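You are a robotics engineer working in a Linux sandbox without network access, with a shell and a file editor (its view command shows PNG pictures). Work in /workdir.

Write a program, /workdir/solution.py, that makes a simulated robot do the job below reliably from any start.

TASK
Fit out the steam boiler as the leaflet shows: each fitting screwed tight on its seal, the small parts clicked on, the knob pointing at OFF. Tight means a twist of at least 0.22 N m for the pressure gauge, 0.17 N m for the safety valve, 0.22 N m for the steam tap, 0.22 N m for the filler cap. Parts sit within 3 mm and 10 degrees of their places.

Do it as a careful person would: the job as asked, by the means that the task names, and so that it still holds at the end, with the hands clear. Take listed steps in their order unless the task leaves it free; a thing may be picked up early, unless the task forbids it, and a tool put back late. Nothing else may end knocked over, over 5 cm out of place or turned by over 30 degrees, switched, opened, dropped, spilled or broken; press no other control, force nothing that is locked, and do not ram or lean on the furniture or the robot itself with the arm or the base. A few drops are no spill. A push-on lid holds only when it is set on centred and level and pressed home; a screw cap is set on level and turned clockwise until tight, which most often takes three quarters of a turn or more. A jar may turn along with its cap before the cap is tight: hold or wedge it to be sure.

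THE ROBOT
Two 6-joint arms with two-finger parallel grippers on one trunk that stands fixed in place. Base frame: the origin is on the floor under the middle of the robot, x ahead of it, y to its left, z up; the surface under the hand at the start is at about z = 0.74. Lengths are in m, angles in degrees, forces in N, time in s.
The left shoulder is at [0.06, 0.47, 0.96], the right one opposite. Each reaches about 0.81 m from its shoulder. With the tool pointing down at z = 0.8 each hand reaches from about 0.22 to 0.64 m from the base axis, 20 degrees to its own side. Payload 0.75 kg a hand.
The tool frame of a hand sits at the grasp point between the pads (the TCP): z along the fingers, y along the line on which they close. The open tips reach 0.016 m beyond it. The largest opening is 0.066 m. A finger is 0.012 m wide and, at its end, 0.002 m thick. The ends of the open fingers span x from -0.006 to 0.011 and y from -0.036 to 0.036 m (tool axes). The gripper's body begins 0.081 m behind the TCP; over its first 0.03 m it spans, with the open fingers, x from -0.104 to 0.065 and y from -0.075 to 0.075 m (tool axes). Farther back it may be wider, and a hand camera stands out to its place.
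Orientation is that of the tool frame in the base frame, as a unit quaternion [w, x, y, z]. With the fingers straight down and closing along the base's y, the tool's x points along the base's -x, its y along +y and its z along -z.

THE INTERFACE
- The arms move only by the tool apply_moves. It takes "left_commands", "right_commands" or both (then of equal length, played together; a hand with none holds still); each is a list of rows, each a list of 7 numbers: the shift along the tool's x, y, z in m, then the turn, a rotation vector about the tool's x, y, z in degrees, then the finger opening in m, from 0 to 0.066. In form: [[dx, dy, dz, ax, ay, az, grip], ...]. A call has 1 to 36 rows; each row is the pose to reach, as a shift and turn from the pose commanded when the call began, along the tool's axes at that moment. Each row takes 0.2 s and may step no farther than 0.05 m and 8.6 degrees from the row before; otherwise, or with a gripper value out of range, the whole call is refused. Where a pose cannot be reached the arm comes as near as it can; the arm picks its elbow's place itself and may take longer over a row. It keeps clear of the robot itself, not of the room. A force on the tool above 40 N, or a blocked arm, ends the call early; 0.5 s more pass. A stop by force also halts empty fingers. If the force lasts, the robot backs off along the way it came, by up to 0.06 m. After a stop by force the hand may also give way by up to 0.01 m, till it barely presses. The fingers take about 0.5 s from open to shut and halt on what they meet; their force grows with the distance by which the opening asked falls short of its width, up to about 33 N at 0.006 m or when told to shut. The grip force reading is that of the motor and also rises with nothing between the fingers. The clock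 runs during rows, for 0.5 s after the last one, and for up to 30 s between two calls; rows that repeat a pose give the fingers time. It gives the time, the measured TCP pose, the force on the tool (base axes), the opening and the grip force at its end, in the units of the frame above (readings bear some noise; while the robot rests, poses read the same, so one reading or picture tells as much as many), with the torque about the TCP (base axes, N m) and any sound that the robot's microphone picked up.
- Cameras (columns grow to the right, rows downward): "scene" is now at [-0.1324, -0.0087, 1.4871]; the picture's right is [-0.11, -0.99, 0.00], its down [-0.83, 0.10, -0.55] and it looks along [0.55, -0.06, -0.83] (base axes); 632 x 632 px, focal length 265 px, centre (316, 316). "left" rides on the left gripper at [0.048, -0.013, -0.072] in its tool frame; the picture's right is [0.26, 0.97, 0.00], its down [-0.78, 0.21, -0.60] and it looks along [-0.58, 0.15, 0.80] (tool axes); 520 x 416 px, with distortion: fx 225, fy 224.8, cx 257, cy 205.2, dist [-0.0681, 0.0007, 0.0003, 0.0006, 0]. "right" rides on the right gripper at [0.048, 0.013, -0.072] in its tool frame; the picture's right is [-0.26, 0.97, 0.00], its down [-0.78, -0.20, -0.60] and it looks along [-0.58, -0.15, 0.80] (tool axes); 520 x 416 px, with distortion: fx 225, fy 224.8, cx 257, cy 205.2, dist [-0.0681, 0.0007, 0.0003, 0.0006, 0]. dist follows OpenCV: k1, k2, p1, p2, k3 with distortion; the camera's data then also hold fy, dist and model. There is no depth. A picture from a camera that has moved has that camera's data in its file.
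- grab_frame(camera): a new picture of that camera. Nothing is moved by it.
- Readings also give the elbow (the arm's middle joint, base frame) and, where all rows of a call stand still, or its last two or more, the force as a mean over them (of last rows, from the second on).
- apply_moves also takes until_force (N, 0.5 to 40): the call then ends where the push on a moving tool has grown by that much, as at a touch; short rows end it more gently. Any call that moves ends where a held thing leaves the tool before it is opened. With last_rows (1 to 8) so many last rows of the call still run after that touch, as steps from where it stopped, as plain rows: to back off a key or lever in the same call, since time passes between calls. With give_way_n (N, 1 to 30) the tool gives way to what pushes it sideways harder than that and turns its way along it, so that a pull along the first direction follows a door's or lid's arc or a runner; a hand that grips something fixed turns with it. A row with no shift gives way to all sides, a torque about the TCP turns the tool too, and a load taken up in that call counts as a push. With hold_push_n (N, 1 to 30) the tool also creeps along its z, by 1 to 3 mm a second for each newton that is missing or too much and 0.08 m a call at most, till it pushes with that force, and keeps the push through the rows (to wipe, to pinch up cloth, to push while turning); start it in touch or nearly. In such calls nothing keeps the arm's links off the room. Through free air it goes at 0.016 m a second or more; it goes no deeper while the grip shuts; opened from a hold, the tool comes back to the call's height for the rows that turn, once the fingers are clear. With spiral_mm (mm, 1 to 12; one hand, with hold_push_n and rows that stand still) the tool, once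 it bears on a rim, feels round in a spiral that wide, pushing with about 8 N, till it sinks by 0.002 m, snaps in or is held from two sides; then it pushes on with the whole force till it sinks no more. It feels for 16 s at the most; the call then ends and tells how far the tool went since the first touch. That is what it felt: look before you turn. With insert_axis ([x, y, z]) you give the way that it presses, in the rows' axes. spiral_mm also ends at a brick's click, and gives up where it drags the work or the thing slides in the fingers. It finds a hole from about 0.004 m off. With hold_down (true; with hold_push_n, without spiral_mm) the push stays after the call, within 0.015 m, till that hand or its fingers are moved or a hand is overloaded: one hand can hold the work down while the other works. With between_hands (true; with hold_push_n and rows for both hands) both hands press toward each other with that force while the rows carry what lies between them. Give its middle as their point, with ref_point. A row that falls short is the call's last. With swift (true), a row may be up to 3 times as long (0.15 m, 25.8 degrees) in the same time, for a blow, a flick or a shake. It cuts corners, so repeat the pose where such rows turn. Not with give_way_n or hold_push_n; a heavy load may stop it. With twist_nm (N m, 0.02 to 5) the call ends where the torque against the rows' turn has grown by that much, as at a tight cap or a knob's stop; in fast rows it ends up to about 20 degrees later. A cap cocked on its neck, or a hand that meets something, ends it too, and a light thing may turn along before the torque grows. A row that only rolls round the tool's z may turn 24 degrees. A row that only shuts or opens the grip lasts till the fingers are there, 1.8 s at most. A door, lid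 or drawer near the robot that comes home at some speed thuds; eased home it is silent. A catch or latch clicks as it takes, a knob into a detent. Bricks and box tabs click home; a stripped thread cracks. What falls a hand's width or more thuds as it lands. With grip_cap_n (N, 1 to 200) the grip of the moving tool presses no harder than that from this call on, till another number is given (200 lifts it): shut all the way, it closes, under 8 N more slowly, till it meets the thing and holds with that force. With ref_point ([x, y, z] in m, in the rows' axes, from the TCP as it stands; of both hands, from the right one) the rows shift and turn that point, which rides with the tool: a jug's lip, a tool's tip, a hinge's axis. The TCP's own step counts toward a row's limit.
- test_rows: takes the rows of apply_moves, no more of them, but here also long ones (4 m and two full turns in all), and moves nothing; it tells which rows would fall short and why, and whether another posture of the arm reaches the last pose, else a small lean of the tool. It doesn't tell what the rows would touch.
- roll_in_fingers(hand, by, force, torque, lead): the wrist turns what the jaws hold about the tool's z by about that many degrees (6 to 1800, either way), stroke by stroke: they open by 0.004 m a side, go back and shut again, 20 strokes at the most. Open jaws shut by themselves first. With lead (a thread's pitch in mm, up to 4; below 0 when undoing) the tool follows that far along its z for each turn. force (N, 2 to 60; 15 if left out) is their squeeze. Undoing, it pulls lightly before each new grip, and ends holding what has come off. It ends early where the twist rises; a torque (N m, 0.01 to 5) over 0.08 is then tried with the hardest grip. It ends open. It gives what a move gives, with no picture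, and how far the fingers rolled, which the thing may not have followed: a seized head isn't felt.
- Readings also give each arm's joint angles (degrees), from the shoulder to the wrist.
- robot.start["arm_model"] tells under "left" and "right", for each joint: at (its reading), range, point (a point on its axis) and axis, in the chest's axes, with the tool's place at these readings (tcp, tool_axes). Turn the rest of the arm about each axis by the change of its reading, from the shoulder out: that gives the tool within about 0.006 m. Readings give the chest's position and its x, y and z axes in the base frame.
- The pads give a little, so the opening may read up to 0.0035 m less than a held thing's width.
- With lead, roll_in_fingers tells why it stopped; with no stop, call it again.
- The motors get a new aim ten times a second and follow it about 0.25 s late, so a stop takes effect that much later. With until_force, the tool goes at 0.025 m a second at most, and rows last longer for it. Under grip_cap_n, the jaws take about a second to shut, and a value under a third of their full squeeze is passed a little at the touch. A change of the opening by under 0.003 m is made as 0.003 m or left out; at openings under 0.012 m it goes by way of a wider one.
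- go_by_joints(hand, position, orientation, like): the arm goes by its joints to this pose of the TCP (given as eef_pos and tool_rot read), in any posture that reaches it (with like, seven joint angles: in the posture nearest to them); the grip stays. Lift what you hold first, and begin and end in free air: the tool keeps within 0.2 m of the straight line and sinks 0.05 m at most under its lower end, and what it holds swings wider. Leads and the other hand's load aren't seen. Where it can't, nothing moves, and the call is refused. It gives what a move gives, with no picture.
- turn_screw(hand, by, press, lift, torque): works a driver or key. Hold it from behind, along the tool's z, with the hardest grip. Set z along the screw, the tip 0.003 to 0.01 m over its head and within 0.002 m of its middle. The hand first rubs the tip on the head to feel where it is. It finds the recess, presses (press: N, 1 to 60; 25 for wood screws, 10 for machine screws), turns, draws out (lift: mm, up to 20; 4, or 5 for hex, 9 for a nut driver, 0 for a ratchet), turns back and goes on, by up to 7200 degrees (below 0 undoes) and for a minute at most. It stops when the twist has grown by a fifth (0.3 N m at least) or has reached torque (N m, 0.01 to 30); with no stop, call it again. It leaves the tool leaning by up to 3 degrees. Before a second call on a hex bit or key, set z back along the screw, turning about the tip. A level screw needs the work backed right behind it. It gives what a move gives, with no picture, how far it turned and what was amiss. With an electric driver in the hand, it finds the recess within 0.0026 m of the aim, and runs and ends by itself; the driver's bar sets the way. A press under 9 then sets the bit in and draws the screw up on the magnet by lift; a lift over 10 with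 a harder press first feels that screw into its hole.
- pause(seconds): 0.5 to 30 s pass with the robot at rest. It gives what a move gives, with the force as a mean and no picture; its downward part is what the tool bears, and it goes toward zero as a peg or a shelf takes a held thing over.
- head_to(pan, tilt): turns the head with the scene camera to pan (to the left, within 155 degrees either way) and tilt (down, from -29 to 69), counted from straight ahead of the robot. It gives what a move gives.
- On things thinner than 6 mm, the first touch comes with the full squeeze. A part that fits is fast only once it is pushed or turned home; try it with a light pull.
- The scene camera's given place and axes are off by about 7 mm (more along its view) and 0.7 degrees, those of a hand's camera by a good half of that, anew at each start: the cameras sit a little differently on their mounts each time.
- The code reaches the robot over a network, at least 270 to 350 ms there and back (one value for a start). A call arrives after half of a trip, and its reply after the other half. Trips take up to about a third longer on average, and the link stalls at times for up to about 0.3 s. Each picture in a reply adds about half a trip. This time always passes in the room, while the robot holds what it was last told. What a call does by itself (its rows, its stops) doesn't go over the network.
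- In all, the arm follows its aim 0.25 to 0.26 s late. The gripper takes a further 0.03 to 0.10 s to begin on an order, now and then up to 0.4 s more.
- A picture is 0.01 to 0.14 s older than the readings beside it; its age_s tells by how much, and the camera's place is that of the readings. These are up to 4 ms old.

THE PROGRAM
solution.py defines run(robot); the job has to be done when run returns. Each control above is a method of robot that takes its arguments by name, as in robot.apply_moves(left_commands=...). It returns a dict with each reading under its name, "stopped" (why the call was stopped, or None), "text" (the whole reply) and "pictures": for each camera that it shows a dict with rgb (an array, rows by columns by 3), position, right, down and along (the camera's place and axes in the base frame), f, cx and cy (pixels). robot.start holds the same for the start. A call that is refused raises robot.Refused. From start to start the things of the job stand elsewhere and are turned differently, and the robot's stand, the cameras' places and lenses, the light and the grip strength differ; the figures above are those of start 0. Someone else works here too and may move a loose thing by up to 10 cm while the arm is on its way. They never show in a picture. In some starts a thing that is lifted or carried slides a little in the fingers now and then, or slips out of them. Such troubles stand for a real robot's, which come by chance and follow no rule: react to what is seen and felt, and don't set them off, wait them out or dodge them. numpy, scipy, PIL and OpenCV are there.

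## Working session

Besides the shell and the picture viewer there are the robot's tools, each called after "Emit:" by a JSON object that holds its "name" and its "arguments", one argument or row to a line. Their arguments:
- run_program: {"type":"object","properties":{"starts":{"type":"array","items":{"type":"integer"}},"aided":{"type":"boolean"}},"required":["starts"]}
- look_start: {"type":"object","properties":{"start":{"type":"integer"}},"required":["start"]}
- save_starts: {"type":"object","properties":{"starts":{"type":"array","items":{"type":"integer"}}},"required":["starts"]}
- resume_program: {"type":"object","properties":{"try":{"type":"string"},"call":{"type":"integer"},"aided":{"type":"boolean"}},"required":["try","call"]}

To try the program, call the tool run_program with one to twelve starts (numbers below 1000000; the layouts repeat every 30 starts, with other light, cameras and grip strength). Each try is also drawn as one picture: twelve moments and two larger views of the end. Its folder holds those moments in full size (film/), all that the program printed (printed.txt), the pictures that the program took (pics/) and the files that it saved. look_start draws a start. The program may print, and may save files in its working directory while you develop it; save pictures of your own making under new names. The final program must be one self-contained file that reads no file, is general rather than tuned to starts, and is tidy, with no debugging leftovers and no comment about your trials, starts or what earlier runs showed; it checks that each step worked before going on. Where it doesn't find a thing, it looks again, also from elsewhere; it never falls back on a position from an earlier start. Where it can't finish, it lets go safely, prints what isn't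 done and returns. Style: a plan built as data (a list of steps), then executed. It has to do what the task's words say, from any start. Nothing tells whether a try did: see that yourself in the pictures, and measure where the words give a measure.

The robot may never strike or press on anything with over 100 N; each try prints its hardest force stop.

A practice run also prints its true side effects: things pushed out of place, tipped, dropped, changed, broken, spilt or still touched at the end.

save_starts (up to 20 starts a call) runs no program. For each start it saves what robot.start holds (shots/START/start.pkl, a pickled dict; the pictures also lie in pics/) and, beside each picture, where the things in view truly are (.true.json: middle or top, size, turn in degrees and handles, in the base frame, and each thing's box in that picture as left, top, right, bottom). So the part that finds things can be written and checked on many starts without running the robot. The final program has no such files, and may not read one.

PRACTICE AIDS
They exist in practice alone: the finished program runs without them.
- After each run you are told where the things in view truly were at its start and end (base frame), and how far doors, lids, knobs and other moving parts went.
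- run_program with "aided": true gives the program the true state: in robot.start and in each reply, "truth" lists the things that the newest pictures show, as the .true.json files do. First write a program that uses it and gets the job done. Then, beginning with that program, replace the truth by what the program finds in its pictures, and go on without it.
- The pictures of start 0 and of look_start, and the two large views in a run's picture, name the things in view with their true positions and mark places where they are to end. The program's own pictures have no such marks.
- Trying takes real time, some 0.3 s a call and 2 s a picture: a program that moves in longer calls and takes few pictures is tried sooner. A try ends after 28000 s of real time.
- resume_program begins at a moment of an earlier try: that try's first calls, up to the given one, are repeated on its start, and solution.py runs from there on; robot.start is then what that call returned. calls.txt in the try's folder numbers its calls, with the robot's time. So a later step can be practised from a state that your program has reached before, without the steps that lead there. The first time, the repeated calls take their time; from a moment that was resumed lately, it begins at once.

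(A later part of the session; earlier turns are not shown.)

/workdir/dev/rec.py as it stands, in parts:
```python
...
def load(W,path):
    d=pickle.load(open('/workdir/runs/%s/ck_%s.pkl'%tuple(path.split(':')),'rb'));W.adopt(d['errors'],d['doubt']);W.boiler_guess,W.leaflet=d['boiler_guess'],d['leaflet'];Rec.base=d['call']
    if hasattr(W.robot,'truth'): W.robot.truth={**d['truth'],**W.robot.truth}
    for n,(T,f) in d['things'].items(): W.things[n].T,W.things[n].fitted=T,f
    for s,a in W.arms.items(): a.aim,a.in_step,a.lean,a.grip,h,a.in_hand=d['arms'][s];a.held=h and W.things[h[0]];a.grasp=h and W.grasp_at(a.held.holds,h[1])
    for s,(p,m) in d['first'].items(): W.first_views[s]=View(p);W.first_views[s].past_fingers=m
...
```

```bash
cd /workdir && cat src/i_grasps.py src/j_hands.py 
```

```text
# ---------------------------------------------------------------------------- choosing how to take a thing

HOVER = 0.04
REGRASP_COST = 2.0
Grasp = namedtuple('Grasp', 'arm hold tool point index')


def awkwardness(arm, tools, width, bulks, lifts=(0, 0.015, HOVER)):
    """The cost of coming straight down to each tool pose; infinite where there is no reach or no room."""
    cost = (angle_between(tools[:, :3, 2], -UP) / 60) ** 2
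    cost[cost > 1.4] = np.inf
    spare, room = np.full(len(tools), 99.0), np.full(len(tools), 1.0)
    q = arm.joints_for(tools)
    cost += ramp(q[:, 2], 70, 40) ** 2 + ramp(q[:, 4], 35, 15) ** 2
    for lift in lifts:
        open_ = np.isfinite(cost)
        spare[open_] = np.minimum(spare[open_], slack(arm.joints_for(above(tools[open_], lift))))
        cost[spare < 0] = np.inf
    for lift in lifts:
        open_ = np.isfinite(cost)
        if open_.any():
            room[open_] = np.minimum(room[open_], clearance(above(tools[open_], lift), hand_balls(width), bulks))
        cost[room < 1.5 * MM] = np.inf
    return cost + ramp(spare, 16, 0) ** 2 + 2 * ramp(room, 9 * MM, 0) ** 2


class Planner(Mover):
    """Chooses the arm, the grasp and any stop on the table by which a thing gets to its place."""

    def grasp_costs(self, holds, T, bulks, play=0.005, dropping=False):
        """The cost of each grasp on a thing at pose T, by arm, hold, lean and azimuth."""
        costs = np.full((2, len(holds), len(LEANS), len(AZIMUTHS)), np.inf, np.float32)
        for i, arm in enumerate(self.arms.values()):
            for j, hold in enumerate(holds):
                tools = above(T, max(0, MM - hold.low) * dropping) @ hold.tools[hold.fits.any(1)]
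                costs[i, j, hold.fits.any(1)] = awkwardness(arm, tools.reshape(-1, 4, 4), hold.opening(play),
                                                            bulks).reshape(tools.shape[:2]) + 0.3 * j
        return costs

    def grasp_at(self, holds, index):
        side, kind, lean, azimuth = index
        hold = holds[kind]
        return Grasp(self.arms[SIDES[side]], hold, hold.tools[lean, azimuth], hold.points[lean], tuple(index))

    def best_grasp(self, hold, T, bulks, play):
        costs = self.grasp_costs([hold], T, bulks, play)
        if np.isinf(costs.min()):
            raise Trouble('there is no room for a hand')
        return self.grasp_at([hold], np.unravel_index(costs.argmin(), costs.shape))

    def by_spin(self, thing, T, spins, bulks, dropping=False):
        """The poses that T gives at these steps of spin, and what each grasp costs there."""
        costs = self.grasp_costs(thing.holds, T, bulks, 0.004, dropping)
        return [(T @ rot('z', AZIMUTHS[k]), np.roll(costs, -k, -1)) for k in spins]

    def free_spots(self, thing, bulks):
        """Free places on the table: one between the arms and one in front of each."""
        points = np.c_[GRID[8::3, ::3].reshape(-1, 2), np.full(GRID[8::3, ::3].size // 2, TABLE + 0.01)]
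        inland = -TABLE_TOP.moved(self.boiler).distance(points) - 0.015
        room = np.min([inland] + [bulk.distance(points) for bulk in bulks], 0) - thing.shape.radius
        crowding = np.where(room > 0.006, 0.08 * ramp(room, 0.05, 0), np.inf)
        far = [norm(points - SHOULDER[side], axis=1) for side in SIDES]
        wishes = [np.maximum(*far)] + [norm(points[:, :2] - (0.42, 0.33 * SIGN[side]), axis=1) / 3 for side in SIDES]
        return [points[np.argmin(wish + crowding), :2] for wish in wishes]

    def stops(self, thing, bulks, dropping):
        """The poses in which the thing could be set down on its way, with the grasps' costs."""
        every, found = range(len(AZIMUTHS)), []
        for x, y in self.free_spots(thing, bulks):
            for tilt in thing.tilts:
                T = thing.resting(tilt, 0, 0, TABLE)
                if tilt == 0:
                    found += self.by_spin(thing, shift(x, y) @ T, every, bulks, dropping)
                elif tilt < 160 and thing.period != 360:
                    for yaw in range(0, 360, 30):
                        found += self.by_spin(thing, shift(x, y) @ rot('z', yaw) @ T, every, bulks)
                elif tilt < 160 and abs(angle_between(thing.T[:3, 2], UP) - tilt) < 15:
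                    T = T @ rot('z', heading(T[2, :2]) - heading(thing.T[2, :2]))
                    for yaw in range(0, 360, 30):
                        found += self.by_spin(thing, shift(x, y) @ rot('z', yaw) @ T, [0], bulks)
        return found

    def taking_costs(self, thing, bulks):
        fits = np.array([hold.fits for hold in thing.holds])
        return np.where(fits, self.grasp_costs(thing.holds, thing.T, bulks), np.inf)

    def plan_transfer(self, thing, goals, bulks):
        """The first carry of the cheapest way to one of the goals: its cost, the grasp, the pose to set the
        thing at, and whether that is a goal."""
        taking = self.taking_costs(thing, bulks)
        own = np.where([hold.fits for hold in thing.holds], 0, np.inf).astype(np.float32)
        places, onward = goals, 2 * np.array([cost for _, cost in goals]) + own
        if (taking + onward).min() > REGRASP_COST + 1:
            stops = self.stops(thing, bulks, False)
            places, retaking = goals + stops, np.array([cost for _, cost in stops]) + own
            setting = np.array([cost for _, cost in self.stops(thing, bulks, True)]) + own \
                if thing.name in PEG_SEATS else retaking
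            for _ in range(2):
                rest = (retaking + onward.min(0)).min((1, 2, 3, 4), keepdims=True)
                onward = np.vstack([onward[:len(goals)], setting + rest + REGRASP_COST])
        total = taking + onward
        place, *index = np.unravel_index(total.argmin(), total.shape)
        return total.min(), self.grasp_at(thing.holds, index), places[place][0], place < len(goals)


# ---------------------------------------------------------------------------- taking and setting down


def unspun(T, like):
    """T turned about its own axis to be as near as it can to another pose."""
    return T @ rot('z', heading(T[:3, :3].T @ like[:3, 0]))


def on_boiler(site, height):
    """The pose, in the boiler's frame, of an upright thing on a site with its lower end that high (mm)."""
    return shift(*np.array([*SITES[site], height]) * MM)


class Handler(Planner):
    """Takes things, carries them and sets them down, looking before and after."""

    def set_grip(self, arm, width, force=200):
        arm.grip = width
        arm.command([arm.aim], wait=1, grip_cap_n=force)

    def shut(self, arm, thing, hold, force):
        self.set_grip(arm, 0, force)
        if abs(arm.width + 0.0015 - hold.width) > 0.004:
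            raise Trouble(f'the fingers missed the {thing.name}')

    def slide(self, arm, T, pace=0.3):
        arm.insist(arm.slide(T, pace=pace))

    def rise(self, arm, height=HOVER, pace=0.3):
        self.slide(arm, arm.tool_at(lifted(arm, arm.q, height)), pace)

    def hover(self, arm, T, opening):
        """Brings an empty hand to just above a tool pose."""
        arm.grip = arm.spread = opening
        self.go(arm, arm.joints_for(above(T, HOVER)))

    def merit(self, thing, T, view, outlines):
        """How well a fit is borne out by edges and colours."""
        backdrop = Backdrop(view, self.bodies(view, [thing]))
        return agreement(outlines) + 0.3 * backdrop.overlap(thing.shape, (inverse(self.camera(view)) @ T)[None])[0]

    def confirm(self, thing, views):
        """Refits a resting thing to close views of it."""
        doubt = self.rest_doubt(thing, thing.T, 0.003, 4) * [1, 1, 1, 1.5, 1.5, 1, 1]
        T, outlines = self.refine(thing, thing.T, views, doubt, reaches=(9, 7, 5, 3, 2, 2))
        if thing.period == 360:
            T, outlines = self.refine(thing, self.best_spin(thing, T, views, thing.shape), views, doubt, reaches=(4, 2))
        merit = self.merit(thing, T, views[-1], outlines)
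        self.report('confirm', thing, T, views, outlines, merit)
        if merit < LIKELY:
            raise Trouble(f'the {thing.name} is not where it was')
        thing.T = T

    def take(self, thing, grasp):
        arm, hold, planned, views = grasp.arm, grasp.hold, thing.T, []
        self.hover(arm, planned @ grasp.tool, hold.opening(0.007))
        for height in (0.016, 0.008):
            views.append(self.look(arm))
            self.confirm(thing, views)
            target = (unspun(thing.T, planned) if hold.any_spin else thing.T) @ grasp.tool
            self.slide(arm, above(target, height), 0.1)
        arm.home_in(target, grasp.point, 0.8 * MM)
        if hold.loose:
            self.set_grip(arm, hold.width + 0.004)
            self.set_grip(arm, hold.width - 0.6 * MM * (thing.misses % 4))
        else:
            self.shut(arm, thing, hold, thing.squeeze)
        in_hand = inverse(arm.tool) @ thing.T
        off_centre = (apply(in_hand, hold.middle) - apply(inverse(grasp.tool), hold.middle))[1]
        arm.held, arm.grasp, arm.in_hand = thing, grasp, shift(y=-off_centre) @ in_hand
        self.rise(arm, pace=0.08 if hold.loose else 0.12)
        self.check_hand(arm, self.look(arm))

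    def check_hand(self, arm, view):
        """Measures how the held thing sits between the fingers."""
        thing, back, guess, pivot = arm.held, inverse(arm.mount), arm.in_hand, arm.grasp.hold.middle
        doubt = np.array([2 * MM, 0.5 * MM, 2 * MM, 1.5, 5, 1.5, 4])
        target = (view, thing.shape, lambda x: back @ vary(guess, pivot, x), self.bodies(view, [thing]))
        x, _, outlines = fit([target], np.diag(doubt) ** 2, reaches=(9, 7, 5, 3, 2, 2))
        T = arm.tool @ vary(guess, pivot, x)
        merit = self.merit(thing, T, view, outlines)
        self.report('hand', thing, T, [view], outlines, merit)
        if merit < (0.5 if arm.cradling else 0.15):
            raise Trouble(f'the {thing.name} is not seen in the hand')
        arm.in_hand = view.in_hand = vary(guess, pivot, x)

    def let_go(self, arm):
        thing = arm.held
        thing.T, arm.held = arm.tool @ arm.in_hand, None
        self.set_grip(arm, arm.grasp.hold.opening(0.004), thing.squeeze)
        self.rise(arm)

    def set_down(self, arm, place, looking=True):
        """Sets the held thing on the table."""
        thing, drop = arm.held, max(-0.5 * MM, MM - arm.grasp.hold.low)
        self.go(arm, arm.joints_for(above(place @ inverse(arm.in_hand), HOVER)))
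        if looking:
            self.check_hand(arm, self.look(arm))
        target = above(place @ inverse(arm.in_hand), drop)
        self.slide(arm, above(target, 0.01), 0.15)
        arm.sink(target, apply(arm.in_hand, thing.middle))
        self.let_go(arm)
        thing.T = place
        if looking:
            self.confirm(thing, [self.look(arm)])

    def bring(self, thing, goal, spins):
        """Gets a thing into a hand that can set it at a goal, given in the boiler's frame; returns that arm and
        the goal at the spin that suits it."""
        for _ in range(5):
            bulks = self.bulks([thing])
            cost, grasp, place, final = self.plan_transfer(thing, self.by_spin(thing, self.boiler @ goal, spins, bulks), bulks)
            self.report_plan(thing, cost, grasp, place, final)
            if np.isinf(cost):
                raise Trouble(f'no hand can bring the {thing.name} to its place')
            self.take(thing, grasp)
            if final:
                return grasp.arm, inverse(self.boiler) @ place
            self.set_down(grasp.arm, place)
        raise Trouble(f'the {thing.name} does not come to lie well')

    def clear_hands(self):
        """Gets the hands empty and up in free air; returns the places where what they held may be."""
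        places = []
        for arm in self.arms.values():
            thing, low = arm.held, arm.tool[2, 3] < 0.98
            if low or thing is not None:
                arm.relax()
            if thing is not None:
                places.append(apply(arm.tool @ arm.in_hand, thing.middle))
                arm.held = thing if arm.width > 0.002 else None
            if arm.held is None and arm.grip < arm.spread:
                self.set_grip(arm, arm.spread)
            if low:
                self.rise(arm, pace=0.12)
            if arm.held is not None:
                cost, place = min(((costs[arm.grasp.index], T) for T, costs in self.stops(thing, self.bulks(), True)),
                                  key=lambda stop: stop[0])
                self.set_down(arm, place if np.isfinite(cost) else thing.T, looking=False)
                places.append(thing.centre)
            if arm.tool[2, 3] < 0.96:
                self.travel(arm, lifted(arm, arm.q, 0.08), None)
        return places

    def boiler_seen(self, view, site):
        """The boiler's pose as this one view shows it, which holds for small moves of that arm."""
        guess, back, centre = self.boiler, inverse(self.camera(view)), np.r_[SITES[site], 0] * MM
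        doubt, others = np.diag([1.5 * MM] * 3 + [0.5] * 3 + [0.01]) ** 2, self.boiler_target(view)[3]

        def place(x):
            return back @ vary(guess, centre, x)

        x = fit([(view, BOILER_MARKS, place, others + [(BOILER_CASE, back @ guess)])], doubt, reaches=(7, 5, 3, 2))[0]
        x, _, outlines = fit([(view, BOILER, place, others)], doubt, x, (2, 2))
        self.report('boiler', None, x, [view], outlines, 0)
        return vary(guess, centre, x)

    def line_up(self, arm, site, rest, entry):
        """Brings the held thing over a site, its lower end just above the entry; returns the tool pose at which
        it would rest there in a pose given in the boiler's frame."""
        clear = entry - arm.held.lowest(rest)
        self.go(arm, arm.joints_for(above(self.boiler @ rest @ inverse(arm.in_hand), clear + 0.03)))
        for _ in range(4):
            for height, across in ((0.012, 3 * MM), (0.002, 0.6 * MM)):
                view = self.look(arm)
                self.check_hand(arm, view)
                target = self.boiler_seen(view, site) @ rest @ inverse(arm.in_hand)
                if clearance(target, hand_balls(arm.width), self.bulks())[0] < -3 * MM or slack(arm.joints_for(target)) < -6:
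                    raise Trouble(f'the {arm.held.name} sits badly in the hand')
                there = arm.home_in(above(target, clear + height), arm.in_hand[:3, 3], across)
            if there:
                return target
            self.rise(arm, 0.022)
        raise Trouble(f'the {arm.held.name} does not come into line')

    def inspect(self, arm, thing, site):
        """Looks for a thing at each height at which it may be on its site; returns its pose from that site."""
        view = self.look(arm)
        seen = self.boiler_seen(view, site) @ inverse(self.boiler)
        doubt, best = np.array([0.8 * MM, 0.8 * MM, 2.5 * MM, 4, 4, 0.1, 8]), (0.0, None, None)
        for start in sorted(thing.haunts, key=lambda T: abs(T[2, 3] - thing.T[2, 3])):
            if best[0] < SURE:
                T, outlines = self.refine(thing, seen @ unspun(start, thing.T), [view], doubt, reaches=(7, 5, 3, 2, 2))
                best = max(best, (self.merit(thing, T, view, outlines), T, outlines), key=lambda found: found[0])
        merit, T, outlines = best
        self.report('inspect', thing, T, [view], outlines, merit)
        if merit < 0.25:
            raise Trouble(f'the {thing.name} is not seen on its site')
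        thing.T = inverse(seen) @ T
        return inverse(self.boiler @ on_boiler(site, 0)) @ thing.T
```

```bash
cd /workdir && cat src/k_mates.py src/l_plan.py dev/rec.py dev/hlp.py dev/e26.py mk.sh dev/sub.py
```

```text
# ---------------------------------------------------------------------------- fitting things on the boiler

THREAD_TURN = 1080
TWIST = 0.3
TRIES = 7
PECKS = [(0, 0)] + [r * MM * rot('z', a)[:2, 0] for r in (0.9, 1.7) for a in (0, 120, 240, 60, 180, 300)]


class Fitter(Handler):
    """The ways in which a part goes on: each takes up the work wherever it stands."""

    def is_on(self, thing, step):
        T = inverse(self.boiler @ on_boiler(step.site, 0)) @ thing.T
        highest = max((step.entry + step.rest) / 2, step.rest + 4) * MM
        return not thing.jammed and norm(T[:2, 3]) < 4 * MM and angle_between(T[:3, 2], UP) < 22 and T[2, 3] < highest

    def check_seated(self, thing, step, T, within):
        self.report_seat(thing, step, T)
        if abs(T[2, 3] - step.seat * MM) > within or not self.is_on(thing, step):
            raise Trouble(f'the {thing.name} is not down on its seat')

    def fetch(self, thing, step):
        """Gets a part into a hand; returns that arm and the pose, in the boiler's frame, that it is to rest in."""
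        thing.jammed, thing.turned = False, 0
        return self.bring(thing, on_boiler(step.site, step.rest), step.spins)

    def insert(self, thing, step):
        """Brings a part and slides it on till it rests, trying round about where it does not go on at once;
        returns the arm and the tool pose at which the part would be home."""
        arm, rest = self.fetch(thing, step)
        for off in PECKS:
            target = self.line_up(arm, step.site, shift(*off) @ rest, step.entry * MM)
            height = step.rest + arm.sink(target, arm.in_hand[:3, 3]) / MM
            self.report_peck(arm, step, off, target)
            if height < max(step.entry - 3, step.rest + 2.5):
                return arm, above(target, (step.seat - step.rest) * MM)
            self.rise(arm, 0.022)
        raise Trouble(f'the {thing.name} does not go on')

    def press(self, thing, step, width):
        """Presses a part home with the fingertips that far apart (mm); returns the arm and the height left."""
        hold, seat = Hold(thing.height / MM, width, 0, most_lean=60), self.boiler @ on_boiler(step.site, step.seat)
        bulks = [bulk for bulk in self.bulks([thing]) if norm(bulk.T[:2, 3] - seat[:2, 3]) > 0.002]
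        grasp = self.best_grasp(hold, seat, bulks, 0)
        arm, clear = grasp.arm, (step.rest - step.seat + 4) * MM
        self.hover(arm, above(seat @ grasp.tool, clear - 0.015), hold.width)
        for height, across in ((0.01, 3 * MM), (0, 0.8 * MM)):
            target = self.boiler_seen(self.look(arm), step.site) @ inverse(self.boiler) @ seat @ grasp.tool
            arm.home_in(above(target, clear + height), grasp.point, across)
        left = arm.push(target, grasp.point)
        self.rise(arm)
        self.set_grip(arm, WIDE)
        thing.T = unspun(above(seat, max(left, 0)), thing.T)
        return arm, left

    def hook_on(self, arm, step, rest):
        """Hooks the far side of a ring that is held by its wall over its stud, and draws it into line."""
        wall = apply(inverse(arm.in_hand), arm.grasp.point) * [1, 1, 0]
        along = rot('z', heading(wall))
        dip = rot('y', -np.degrees(4.2 * MM / (2 * norm(wall) - 2 * MM)))
        rest = rest @ along @ shift(norm(wall) - 1.5 * MM) @ dip @ shift(-norm(wall)) @ inverse(along)
        target = self.line_up(arm, step.site, rest, step.entry * MM)
        arm.sink(target, arm.in_hand[:3, 3], patience=2)
        pull = (self.boiler @ rest)[:3, :3] @ unit(wall) * [1, 1, 0] * 3.5 * MM
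        arm.home_in(pose(pull + UP * (arm.tool - target)[2, 3]) @ target, arm.in_hand[:3, 3], MM, tries=4)
        self.report_peck(arm, step, (0, 0), target)

    def lay_seal(self, thing, step):
        """Lays a seal over the tip of its stud and presses it down."""
        if not self.is_on(thing, step):
            arm, rest = self.fetch(thing, step)
            if arm.grasp.hold.aside:
                self.hook_on(arm, step, rest)
            else:
                target = self.line_up(arm, step.site, rest, step.entry * MM)
                arm.sink(above(target, -0.004), arm.in_hand[:3, 3], patience=2)
                self.report_peck(arm, step, (0, 0), target)
            self.let_go(arm)
            self.report_seat(thing, step, self.inspect(arm, thing, step.site))
            if not self.is_on(thing, step):
                raise Trouble(f'the {thing.name} hangs askew')
        arm, left = self.press(thing, step, 2 * thing.shape.corners[:, 0].max() / MM - 8.2)
        thing.jammed = left > 12 * MM
        self.check_seated(thing, step, self.inspect(arm, thing, step.site), 3.5 * MM)
        if left > 2 * MM:
            raise Trouble(f'the {thing.name} does not go down')

    def drop_in(self, thing, step):
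        arm, _ = self.insert(thing, step)
        self.let_go(arm)
        self.check_seated(thing, step, self.inspect(arm, thing, step.site), 3 * MM)

    def click_on(self, thing, step):
        def clicks():
            return sum(arm.clicks for arm in self.arms.values())

        before = clicks()
        if not self.is_on(thing, step):
            arm, target = self.insert(thing, step)
            if clicks() == before:
                arm.push(target, arm.in_hand[:3, 3])
            self.let_go(arm)
            T = self.inspect(arm, thing, step.site)
            self.report_seat(thing, step, T)
        if clicks() == before:
            arm, left = self.press(thing, step, 0)
            T = self.inspect(arm, thing, step.site)
            if clicks() == before and left > MM:
                raise Trouble(f'the {thing.name} does not click')
        self.check_seated(thing, step, T, 3.5 * MM)

    def best_stroke(self, thing, hold):
        """The grasp from which the longest easy turn can be made, and that turn."""
        costs = np.where(hold.fits, self.grasp_costs([hold], thing.T, self.bulks([thing])), np.inf)
        worst, options = costs, []
        for steps in range(1, 21):
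            worst = np.maximum(worst, np.roll(costs, steps, -1))
            options.append((worst.min() + 8 / steps, steps, worst.argmin()))
        cost, steps, index = min(options)
        if np.isinf(cost):
            raise Trouble(f'there is no room to turn the {thing.name}')
        return self.grasp_at([hold], np.unravel_index(index, costs.shape)), 15 * steps

    def surround(self, grasp, T, site):
        """Brings open fingers down round a part at pose T; returns how its arm's camera would correct T."""
        arm = grasp.arm
        self.hover(arm, T @ grasp.tool, grasp.hold.opening(0.005))
        for height, across in ((0.012, 3 * MM), (0, 1.2 * MM)):
            seen = self.boiler_seen(self.look(arm), site) @ inverse(self.boiler)
            arm.home_in(above(seen @ T @ grasp.tool, height), grasp.point, across)
        return seen

    def swing(self, grasp, T, start, end, lead=0.0, **options):
        """Turns the hand clockwise round the axis of pose T; returns the angle that it got to."""
        arm, angles = grasp.arm, np.linspace(start, end, int(abs(end - start) / 2) + 2)
        path = arm.joints_for(T @ shift(z=-lead * (angles - start) / 360) @ rot('z', -angles) @ grasp.tool)
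        return end if arm.follow(path[1:], **options) else angles[np.abs(path - arm.q).sum(1).argmin()]

    def tighten(self, thing, step, hold):
        """Turns a part stroke by stroke, till a fresh grip meets the full twist at once."""
        def place():
            height = step.seat + (step.rest - step.seat) * max(0, 1 - thing.turned / THREAD_TURN)
            return unspun(self.boiler @ on_boiler(step.site, height), start)

        start = thing.T
        thing.T = place()
        grasp, stroke = self.best_stroke(thing, hold)
        arm, lead, seen, stops = grasp.arm, (step.rest - step.seat) * MM * 360 / THREAD_TURN, None, 0
        self.report_stroke(grasp, stroke)
        while thing.turned < 1.6 * THREAD_TURN and stops < 8:
            seen = self.surround(grasp, place(), step.site) if seen is None else seen
            self.shut(arm, thing, hold, 200)
            angle = self.swing(grasp, seen @ place(), 0, stroke, lead, pace=0.6, twist_nm=TWIST)
            twisted = 'torque' in arm.stop
            self.report_turn(arm, thing, angle, angle == stroke)
            thing.turned, thing.T = thing.turned + angle, thing.T @ rot('z', -angle)
            if not arm.in_step:
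                arm.relax()
            self.set_grip(arm, hold.opening(0.004))
            if arm.in_step:
                self.swing(grasp, seen @ place(), angle, 0, pace=0.9)
            if not arm.in_step or norm(arm.error(seen @ place() @ grasp.tool, grasp.point)[:3]) > 4 * MM:
                stops, seen = stops + (not arm.in_step), None
                self.rise(arm)
            if twisted and angle < 14 and stops > 1 and thing.turned > 0.9 * THREAD_TURN:
                thing.T = unspun(place(), thing.T)
                self.set_grip(arm, WIDE)
                return arm
        raise Trouble(f'the {thing.name} does not come tight')

    def screw_on(self, thing, step):
        if not self.is_on(thing, step):
            arm, _ = self.insert(thing, step)
            self.let_go(arm)
            self.report_seat(thing, step, self.inspect(arm, thing, step.site))
        arm = self.tighten(thing, step, thing.holds[0])
        self.check_seated(thing, step, self.inspect(arm, thing, step.site), 3 * MM)

    def carry_out(self, step):
        """Does a step; after a trouble it clears the hands, finds the part again and goes on from there."""
        thing = self.things[step.part]
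        heights = np.linspace(step.seat, step.entry, int((step.entry - step.seat) / 5) + 2)
        thing.haunts = [self.boiler @ on_boiler(step.site, height) for height in heights]
        if thing.name in PEG_SEATS:
            thing.haunts += list(above(thing.haunts[-1], -5 * MM) @ rot('z', AZIMUTHS[::4]) @ rot('x', 30))
        for thing.misses in range(TRIES):
            try:
                places = [self.boiler[:3, 3] if thing.T is None else thing.centre]
                if (thing.misses or thing.T is None) and not self.find(thing, places + self.clear_hands()):
                    print(f'The {thing.name} is nowhere to be seen.')
                    break
                step.action(self, thing, step)
                thing.fitted = True
                break
            except Trouble as trouble:
                print(f'{step.part}, try {thing.misses + 1}: {trouble}')
        return thing.fitted

    def withdraw(self):
        """Sets down what is held and takes both hands clear."""
        self.clear_hands()
        for side, arm in self.arms.items():
            self.travel(arm, self.rest_posture(side), None)


# ---------------------------------------------------------------------------- the job

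# Heights are in mm over the boiler's top, for a part's lower end: where it enters its site, where it comes to
# rest by its own weight, and where it sits when it is home. Spins are the steps of AZIMUTHS that it may have.
Step = namedtuple('Step', 'action part site entry rest seat spins', defaults=[range(len(AZIMUTHS))])
PLAN = [
    Step(Fitter.lay_seal, 'black seal', 'WATER', 30.8, 30.0, 4.6),
    Step(Fitter.lay_seal, 'green seal', 'STEAM', 22.8, 22.0, 4.6),
    Step(Fitter.lay_seal, 'red seal', 'SAFETY', 22.8, 21.5, 4.6),
    Step(Fitter.lay_seal, 'blue seal', 'GAUGE', 22.8, 21.5, 4.6),
    Step(Fitter.drop_in, 'strainer', 'WATER', 30.8, 8.8, 8.8),
    Step(Fitter.screw_on, 'filler cap', 'WATER', 30.8, 14.6, 8.6),
    Step(Fitter.screw_on, 'safety valve', 'SAFETY', 22.8, 13.1, 8.6),
    Step(Fitter.screw_on, 'steam tap', 'STEAM', 22.8, 13.1, 8.6),
    Step(Fitter.screw_on, 'pressure gauge', 'GAUGE', 22.8, 13.1, 8.6),
    Step(Fitter.click_on, 'red handwheel', 'STEAM', 66.1, 57.0, 55.0),
    Step(Fitter.click_on, 'green lens', 'green post', 8.6, 2.5, 0.0),
    Step(Fitter.click_on, 'red lens', 'red post', 8.6, 2.5, 0.0),
    Step(Fitter.click_on, 'blue stopper', 'OUTLET', 20.0, 5.0, 2.9),
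    Step(Fitter.click_on, 'heat knob', 'knob pin', 11.8, 2.5, 0.0, [0]),
]


import pickle, time, traceback
np.set_printoptions(precision=2, suppress=True, linewidth=200)
LOG=[]
class Rec:
    def __init__(s,r): s._r=r;s.start=r.start;s.Refused=r.Refused;s.last=r.start;s.truth={};LOG.append(('start',{},s._strip(r.start)))
    def _strip(s,o):
        d={k:v for k,v in o.items() if k!='pictures'}
        t=o.get('truth') or []
        if isinstance(t,dict): t=t.get('things',[])
        for a in t: s.truth[a['name']]=a
        if 'time' in o: s.time=o['time']
        d['pictures']={c:{k:v for k,v in p.items() if k!='rgb'} for c,p in o.get('pictures',{}).items()};return d
    def __getattr__(s,n):
        def f(**k):
            o=getattr(s._r,n)(**k);LOG.append((n,k,s._strip(o)));s.last=o
            if o.get('stopped') and 'left the tool' not in o['stopped'] and 'torque grew' not in o['stopped'] or 'out of reach' in o['text']: print('!!',ncalls(),(o.get('stopped') or str(extra(o)))[:90])
            return o
        return f
def extra(o): return [l for l in o['text'].split('\n') if not l.startswith(('left_','right_','chest','head pan','time','left joints allow','right joints allow'))]
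def note(tag,**k): LOG.append(('note:'+tag,k,{}))
_command=Arm.command
def command(s,aims,*a,**k):
    b=(s.aim.copy(),s.read.copy());r=_command(s,aims,*a,**k);note('servo',h=s.side,aim0=b[0],read0=b[1],aims=np.array(aims),aim=s.aim.copy(),read=s.read.copy(),ok=r,held=s.held is not None,free=getattr(s,'free',True));return r
Arm.command=command
def run(robot):
    try: main(Rec(robot))
    except Exception: print(traceback.format_exc()[-1500:])
    finally: pickle.dump(LOG,open('log.pkl','wb'))
TN=lambda n:n.replace('blue stopper','blue outlet stopper').replace(' lens',' lamp lens')
def ncalls(): return sum(1 for n,_,_ in LOG if not n.startswith('note') and n!='start')+Rec.base
Rec.base=0
def save(W,tag):
    d=dict(errors=W.errors,doubt=W.doubt,boiler_guess=W.boiler_guess,leaflet=W.leaflet,call=ncalls(),truth=W.robot.truth,
        things={n:(t.T,t.fitted) for n,t in W.things.items()},arms={s:(a.aim,a.in_step,a.lean,a.grip,a.held and (a.held.name,a.grasp.index),a.in_hand) for s,a in W.arms.items()},
        first={s:(dict(rgb=v.rgb,f=v.focal[0],fy=v.focal[1],cx=v.middle[0],cy=v.middle[1],dist=v.distortion),v.past_fingers) for s,v in W.first_views.items()})
    pickle.dump(d,open('ck_%s.pkl'%tag,'wb'));print('ck',tag,d['call'])
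def load(W,path):
    d=pickle.load(open('/workdir/runs/%s/ck_%s.pkl'%tuple(path.split(':')),'rb'));W.adopt(d['errors'],d['doubt']);W.boiler_guess,W.leaflet=d['boiler_guess'],d['leaflet'];Rec.base=d['call']
    if hasattr(W.robot,'truth'): W.robot.truth={**d['truth'],**W.robot.truth}
    for n,(T,f) in d['things'].items(): W.things[n].T,W.things[n].fitted=T,f
    for s,a in W.arms.items(): a.aim,a.in_step,a.lean,a.grip,h,a.in_hand=d['arms'][s];a.held=h and W.things[h[0]];a.grasp=h and W.grasp_at(a.held.holds,h[1])
    for s,(p,m) in d['first'].items(): W.first_views[s]=View(p);W.first_views[s].past_fingers=m
NREP=[0]
def _report(W,kind,th,T,views,outs,merit=0):
    if outs is None: return
    v=views[-1];o=outs[-1];NREP[0]+=1
    note('fit',kind=kind,name=th and th.name,T=T,agree=agreement(outs),merit=merit,k=NREP[0],errors=W.errors,boiler=W.boiler,q=W.arms[v.side].q,side=v.side,in_hand=W.arms[v.side].in_hand)
    if th is None: s='%s'%(T[:6]*[1e3,1e3,1e3,1,1,1]).round(1)
    else:
        old=th.T if kind!='hand' else W.arms[v.side].tool@W.arms[v.side].in_hand
        g=gap(T@pose(th.middle),old@pose(th.middle));t=W.robot.truth.get(TN(th.name),{})
        s='%s d=%s tilt %.1f (%s)'%(th.name,(g*[1e3,1e3,1e3,1,1,1]).round(1),angle_between(T[:3,2],UP),t.get('tilt'))
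    if VERBOSE: print(' #%d %s %.2f/%.2f %s'%(NREP[0],kind,agreement(outs),merit,s))
    if th is not None and o.count and VERBOSE:
        uv=v.project(o.points);a,b=uv.min(0),uv.max(0);m=(a+b)/2;k=150/(max((b-a).max(),30)*.8)
        im=cv2.warpAffine(v.rgb[:,:,::-1].copy(),np.array([[k,0,150-k*m[0]],[0,k,150-k*m[1]]]),(300,300),flags=cv2.INTER_CUBIC)
        for p,g in zip(uv,o.weight*(np.abs(o.offset)<.8)): cv2.circle(im,tuple(((p-m)*k+150).round().astype(int)),1,(255,255,0) if g>.25 else (255,0,255),-1)
        im=np.ascontiguousarray(im[::-1,::-1]);cv2.putText(im,'%d %s %.2f'%(NREP[0],kind,agreement(outs)),(3,14),0,.5,(255,255,255),1);cv2.imwrite('fit%03d.jpg'%NREP[0],im)
VERBOSE=True
World.report=_report

def tr(W,n): t=W.robot.truth.get(TN(n),{});return '%s y%s t%s'%(t.get('centre'),t.get('yaw'),t.get('tilt'))
def sounds(arm): return [l[:50] for l in extra(arm.reply) if l.strip() and 'stops so far' not in l][:2] or ''
def _plan(W,th,cost,g,place,final): print(' plan %s c%d cost %.1f %s hold %d final %s tilts %.0f %.0f'%(th.name,ncalls(),cost,g.arm.side,th.holds.index(g.hold),final,angle_between((th.T@g.tool)[:3,2],-UP),angle_between((place@g.tool)[:3,2],-UP)))
def _peck(W,arm,step,off,target): print('  peck c%d'%ncalls(),(np.array(off)*1e3).round(1),'err',(-arm.error(target,arm.in_hand[:3,3])*[1e3,1e3,1e3,1,1,1]).round(1),'w %.1f'%(arm.width*1e3),tr(W,step.part),sounds(arm))
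CUR=['']
def _press(arm,f,target,p): PRESS.append(f);VERBOSE and print('   press',f,(-arm.error(target,p)[:3]*1e3).round(1),'%.0f'%norm(arm.force),arm.robot.truth.get(TN(CUR[0]),{}).get('centre',[0,0,''])[2],sounds(arm))
Arm.report_press=_press
def _stroke(W,g,stroke): print('  strokes c%d'%ncalls(),g.arm.side,stroke,'lean %.0f'%angle_between(g.tool[:3,2],-UP))
def _turn(W,arm,th,a,went): print("  turn %.0f"%a,"w %.1f Tz %.2f F %.0f"%(arm.width*1e3,arm.reply[arm.side+"_ft_torque"][2],norm(arm.force)),tr(W,th.name)[14:],arm.stop[-28:] if "tool pass" not in arm.stop else "FORCE")
def _seat(W,th,step,T): print('  seat c%d'%ncalls(),(T[:3,3]*1e3).round(1),'tilt %.1f head %.0f'%(angle_between(T[:3,2],UP),heading(T[:3,0])),tr(W,th.name))
World.report_plan,World.report_peck,World.report_stroke,World.report_turn,World.report_seat=_plan,_peck,_stroke,_turn,_seat
PRESS=[]
_push=Arm.push
def push(s,T,p,*a,**k):
    PRESS.clear();c=s.clicks;left=_push(s,T,p,*a,**k);print('  push c%d n%d f%s left %.1f click %d'%(ncalls(),len(PRESS),PRESS[-1:],left*1e3,s.clicks-c));return left
Arm.push=push
def fresh(robot,ck=None):
    W=Fitter(robot)
    if ck: load(W,ck)
    else: W.survey();save(W,'survey');print('missing',[n for n,t in W.things.items() if t.T is None])
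    return W
def held(W): return W.arms['left' if W.arms['left'].held else 'right']
def simple(W,names=None,stop=False):
    for step in PLAN:
        if (names is None or step.part in names) and not W.things[step.part].fitted:
            print('==',step.part,'t%.0f c%d'%(W.robot.time,ncalls()));CUR[0]=step.part
            if W.carry_out(step): save(W,step.part.replace(' ','_'))
            else:
                print('FAILED',step.part);W.withdraw()
                if stop: break
    W.withdraw();print('END t%.0f cpu %.0f'%(W.robot.time,time.process_time()),'undone',[s.part for s in PLAN if not W.things[s.part].fitted and (names is None or s.part in names)])
def which(robot):
    import json
    d=json.load(open('/workdir/dev/which.json'));return int(min(d,key=lambda s:norm(np.array(d[s])-robot.start['left_eef_pos'])))
NAMES=[s.part for s in PLAN]
def curve(W,name,holds):
    step=[s for s in PLAN if s.part==name][0];th=W.things[name];CUR[0]=name
    def action(W,th,step):
        arm,_=W.insert(th,step);W.let_go(arm);W.report_seat(th,step,W.inspect(arm,th,step.site));save(W,'on_'+name.split()[1])
        start=th.T
        place=lambda:unspun(W.boiler@on_boiler(step.site,step.seat+(step.rest-step.seat)*max(0,1-th.turned/1080)),start)
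        g,stroke=W.best_stroke(th,holds[0]);arm=g.arm;W.report_stroke(g,stroke);seen=W.surround(g,place(),step.site)
        while th.turned<1000:
            n=min(stroke,1005-th.turned);W.set_grip(arm,0);a=W.swing(g,seen@place(),0,n,.0015,pace=.6,twist_nm=.2);W.report_turn(arm,th,a,1);th.turned+=a
            if not arm.in_step: arm.relax()
            W.set_grip(arm,holds[0].opening(.004))
            if arm.in_step: W.swing(g,seen@place(),a,0,pace=.9);print('      err',(arm.error(seen@place()@g.tool,g.point)[:3]*1e3).round(1))
            else: W.rise(arm);seen=W.surround(g,place(),step.site)
        W.rise(arm);save(W,'near_'+name.split()[1])
        for hold in holds:
            g,stroke=W.best_stroke(th,hold);arm=g.arm;W.report_stroke(g,stroke);miss=0
            for tw in ([.06,.06,.1,.14,.18,.22,.26,.3,.35,.4,.5] if hold is holds[0] else [.3,.4,.5,.6]):
                seen=W.surround(g,place(),step.site);W.set_grip(arm,0)
                a=W.swing(g,seen@place(),0,min(stroke,60 if tw<.07 or hold is not holds[0] else 36),0,pace=.15,twist_nm=tw);print('  tw',tw,'fired' if 'torque' in arm.stop else arm.stop[-30:],end='');W.report_turn(arm,th,a,1)
                miss+='torque' not in arm.stop and tw>.07
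                arm.relax();W.set_grip(arm,hold.opening(.004));W.rise(arm)
                if miss>2: break
        W.set_grip(arm,WIDE);W.report_seat(th,step,W.inspect(arm,th,step.site))
    print('==',name)
    if W.carry_out(step._replace(action=action)): save(W,name.split()[1])
def main(robot):
    global VERBOSE,TRIES;VERBOSE=False;TRIES=3
    s=which(robot);W=fresh(robot)
    c={6:'steam tap',3:'safety valve',8:'pressure gauge'}.get(s)
    if c: curve(W,c,W.things[c].holds[:1]+[Hold(5,23.5)]*(s==3))
    simple(W,{6:['red handwheel'],3:[],8:[],0:['green seal','blue seal','heat knob'],4:['green seal','red seal','heat knob','green lens'],7:['green seal','steam tap','red handwheel']}[s])
#!/bin/bash
# usage: mk.sh experiment.py  -> builds solution.py from src + recorder + experiment
cd /workdir && cat src/[a-y]_*.py dev/rec.py dev/hlp.py dev/$1 > solution.py && python3 -c "import ast;ast.parse(open('solution.py').read())"
def sub(f,a,b,n=1):
    f='/workdir/src/'+[x for x in __import__('os').listdir('/workdir/src') if x.startswith(f+'_')][0] if len(f)==1 else f
    s=open(f).read();assert a in s,(f,a);assert n==0 or s.count(a)==n,(f,a,s.count(a));open(f,'w').write(s.replace(a,b))
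```

```bash
cd /workdir && cut -c1-150 runs/068_start37/printed.txt | tail -48; python3 - <<'E'
import pickle,glob,numpy as np
for f in sorted(glob.glob('runs/06[0-9]_start*/log.pkl')):
    L=pickle.load(open(f,'rb'))
    g=[max(o.get('left_grasp_force',0),o.get('right_grasp_force',0)) for n,k,o in L if o]
    print(f[5:-8],round(max(g),1),end='; ')
E
```

```text
  seat c137 [-0.6 -0.3  3.7] tilt 0.4 head -158 [0.494, 0.005, 0.847] y55.0 t0
ck green_seal 137
== steam tap t282 c137
 plan steam tap c137 cost 2.8 right hold 0 final True tilts 45 52
  peck c166 [0. 0.] err [ 2.5  2.   8.7  0.3 -0.9  0.3] w 23.9 [0.496, 0.011, 0.892] y77.0 t4 
  peck c177 [0.9 0. ] err [ 2.1  0.7  8.2 -0.  -0.6  0.1] w 23.9 [0.497, 0.01, 0.892] y75.0 t5 
  peck c191 [-0.4  0.8] err [ 2.4  1.1  8.8  0.  -0.7  0.2] w 23.9 [0.496, 0.011, 0.892] y76.0 t4 
  peck c218 [-0.5 -0.8] err [ 2.6 -0.2  7.   0.  -0.5 -0.2] w 23.9 [0.497, 0.009, 0.892] y74.0 t2 
  peck c236 [0.5 0.8] err [ 1.   0.1  6.7  0.4 -0.3 -0.3] w 23.9 [0.496, 0.01, 0.892] y73.0 t3 
!! 284 stopped in row 2 (right hand): the force on the tool passed its limit at 40 N (the reading
steam tap, try 1: the right arm was stopped: stopped in row 2 (right hand): the force on the tool passed its limit at 40 N (the readings are from afte
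 plan steam tap c302 cost 1.0 right hold 0 final True tilts 30 30
  peck c327 [0. 0.] err [-0.9 -0.1 -0.7 -0.4  0.1  0.2] w 23.6 [0.489, 0.002, 0.883] y-150.0 t2 
  seat c330 [ 0.7  2.  11. ] tilt 2.4 head -149 [0.49, 0.002, 0.882] y-150.0 t0
  strokes c330 left 90 lean 38
  turn 90 w 23.6 Tz 0.16 F 26 0.881] y118.0 t0 
  turn 90 w 23.6 Tz 0.21 F 24 .881] y28.0 t0 
  turn 90 w 23.6 Tz 0.19 F 28 .881] y-62.0 t0 
  turn 90 w 23.6 Tz 0.25 F 21 0.88] y-153.0 t0 
  turn 90 w 23.6 Tz 0.19 F 27 0.88] y132.0 t0 
  turn 90 w 23.6 Tz 0.22 F 24  0.88] y43.0 t0 
  turn 90 w 23.6 Tz 0.18 F 28  0.879] y-46.0 t0 
  turn 90 w 23.6 Tz 0.23 F 28  0.879] y-136.0 t0 
  turn 90 w 23.2 Tz 0.19 F 26 0.879] y148.0 t0 
  turn 90 w 23.6 Tz 0.23 F 27 0.878] y59.0 t0 
  turn 90 w 23.6 Tz 0.23 F 23 .878] y-25.0 t0 
  turn 90 w 23.6 Tz 0.23 F 24 .878] y-115.0 t0 
  turn 90 w 23.2 Tz 0.52 F 24 0.877] y-145.0 t0 
  turn 90 w 23.6 Tz 0.46 F 22 0.877] y-146.0 t0 
  turn 90 w 23.6 Tz 0.55 F 24 0.877] y-147.0 t0 
  turn 90 w 23.6 Tz 0.53 F 24 0.877] y-148.0 t0 
  turn 90 w 23.6 Tz 0.46 F 18 0.877] y-148.0 t0 
  turn 90 w 23.6 Tz 0.52 F 23 0.877] y-148.0 t0 
!! 534 stopped in row 9 (left hand): the force on the tool passed its limit at 40 N (the readings
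  turn 25 w 23.2 Tz -0.30 F 16 0.877] y-149.0 t0 FORCE
  turn 90 w 23.6 Tz 0.49 F 25 0.877] y-149.0 t0 
steam tap, try 2: the steam tap does not come tight
  strokes c570 left 90 lean 38
steam tap, try 3: the steam tap does not come tight
FAILED steam tap
== red handwheel t1067 c574
 plan red handwheel c574 cost 1.2 right hold 0 final True tilts 30 30
  peck c606 [0. 0.] err [ 1.8 -0.   1.   0.4 -0.6 -0.1] w 37.2 [0.495, 0.005, 0.905] y-30.0 t0 
  push c616 n6 f[np.int64(18)] left -2.3 click 1
  seat c619 [ 1.  -0.5 57.9] tilt 2.1 head 87 [0.495, 0.005, 0.904] y-34.0 t0
  seat c619 [ 1.  -0.5 57.9] tilt 2.1 head 87 [0.495, 0.005, 0.904] y-34.0 t0
ck red_handwheel 619
END t1142 cpu 51 undone ['steam tap']
060_start1 20.1; 061_start1 33.3; 062_start1 33.5; 063_start0 19.6; 063_start2 26.7; 063_start8 16.8; 064_start0 0.3; 065_start0 33.0; 066_start0 32.7; 067_start0 27.4; 067_start3 33.8; 067_start5 20.4; 067_start6 20.0; 067_start8 27.5; 068_start30 0.2; 068_start33 0.2; 068_start34 0.2; 068_start36 33.4; 068_start37 33.7; 068_start38 0.2; 
```

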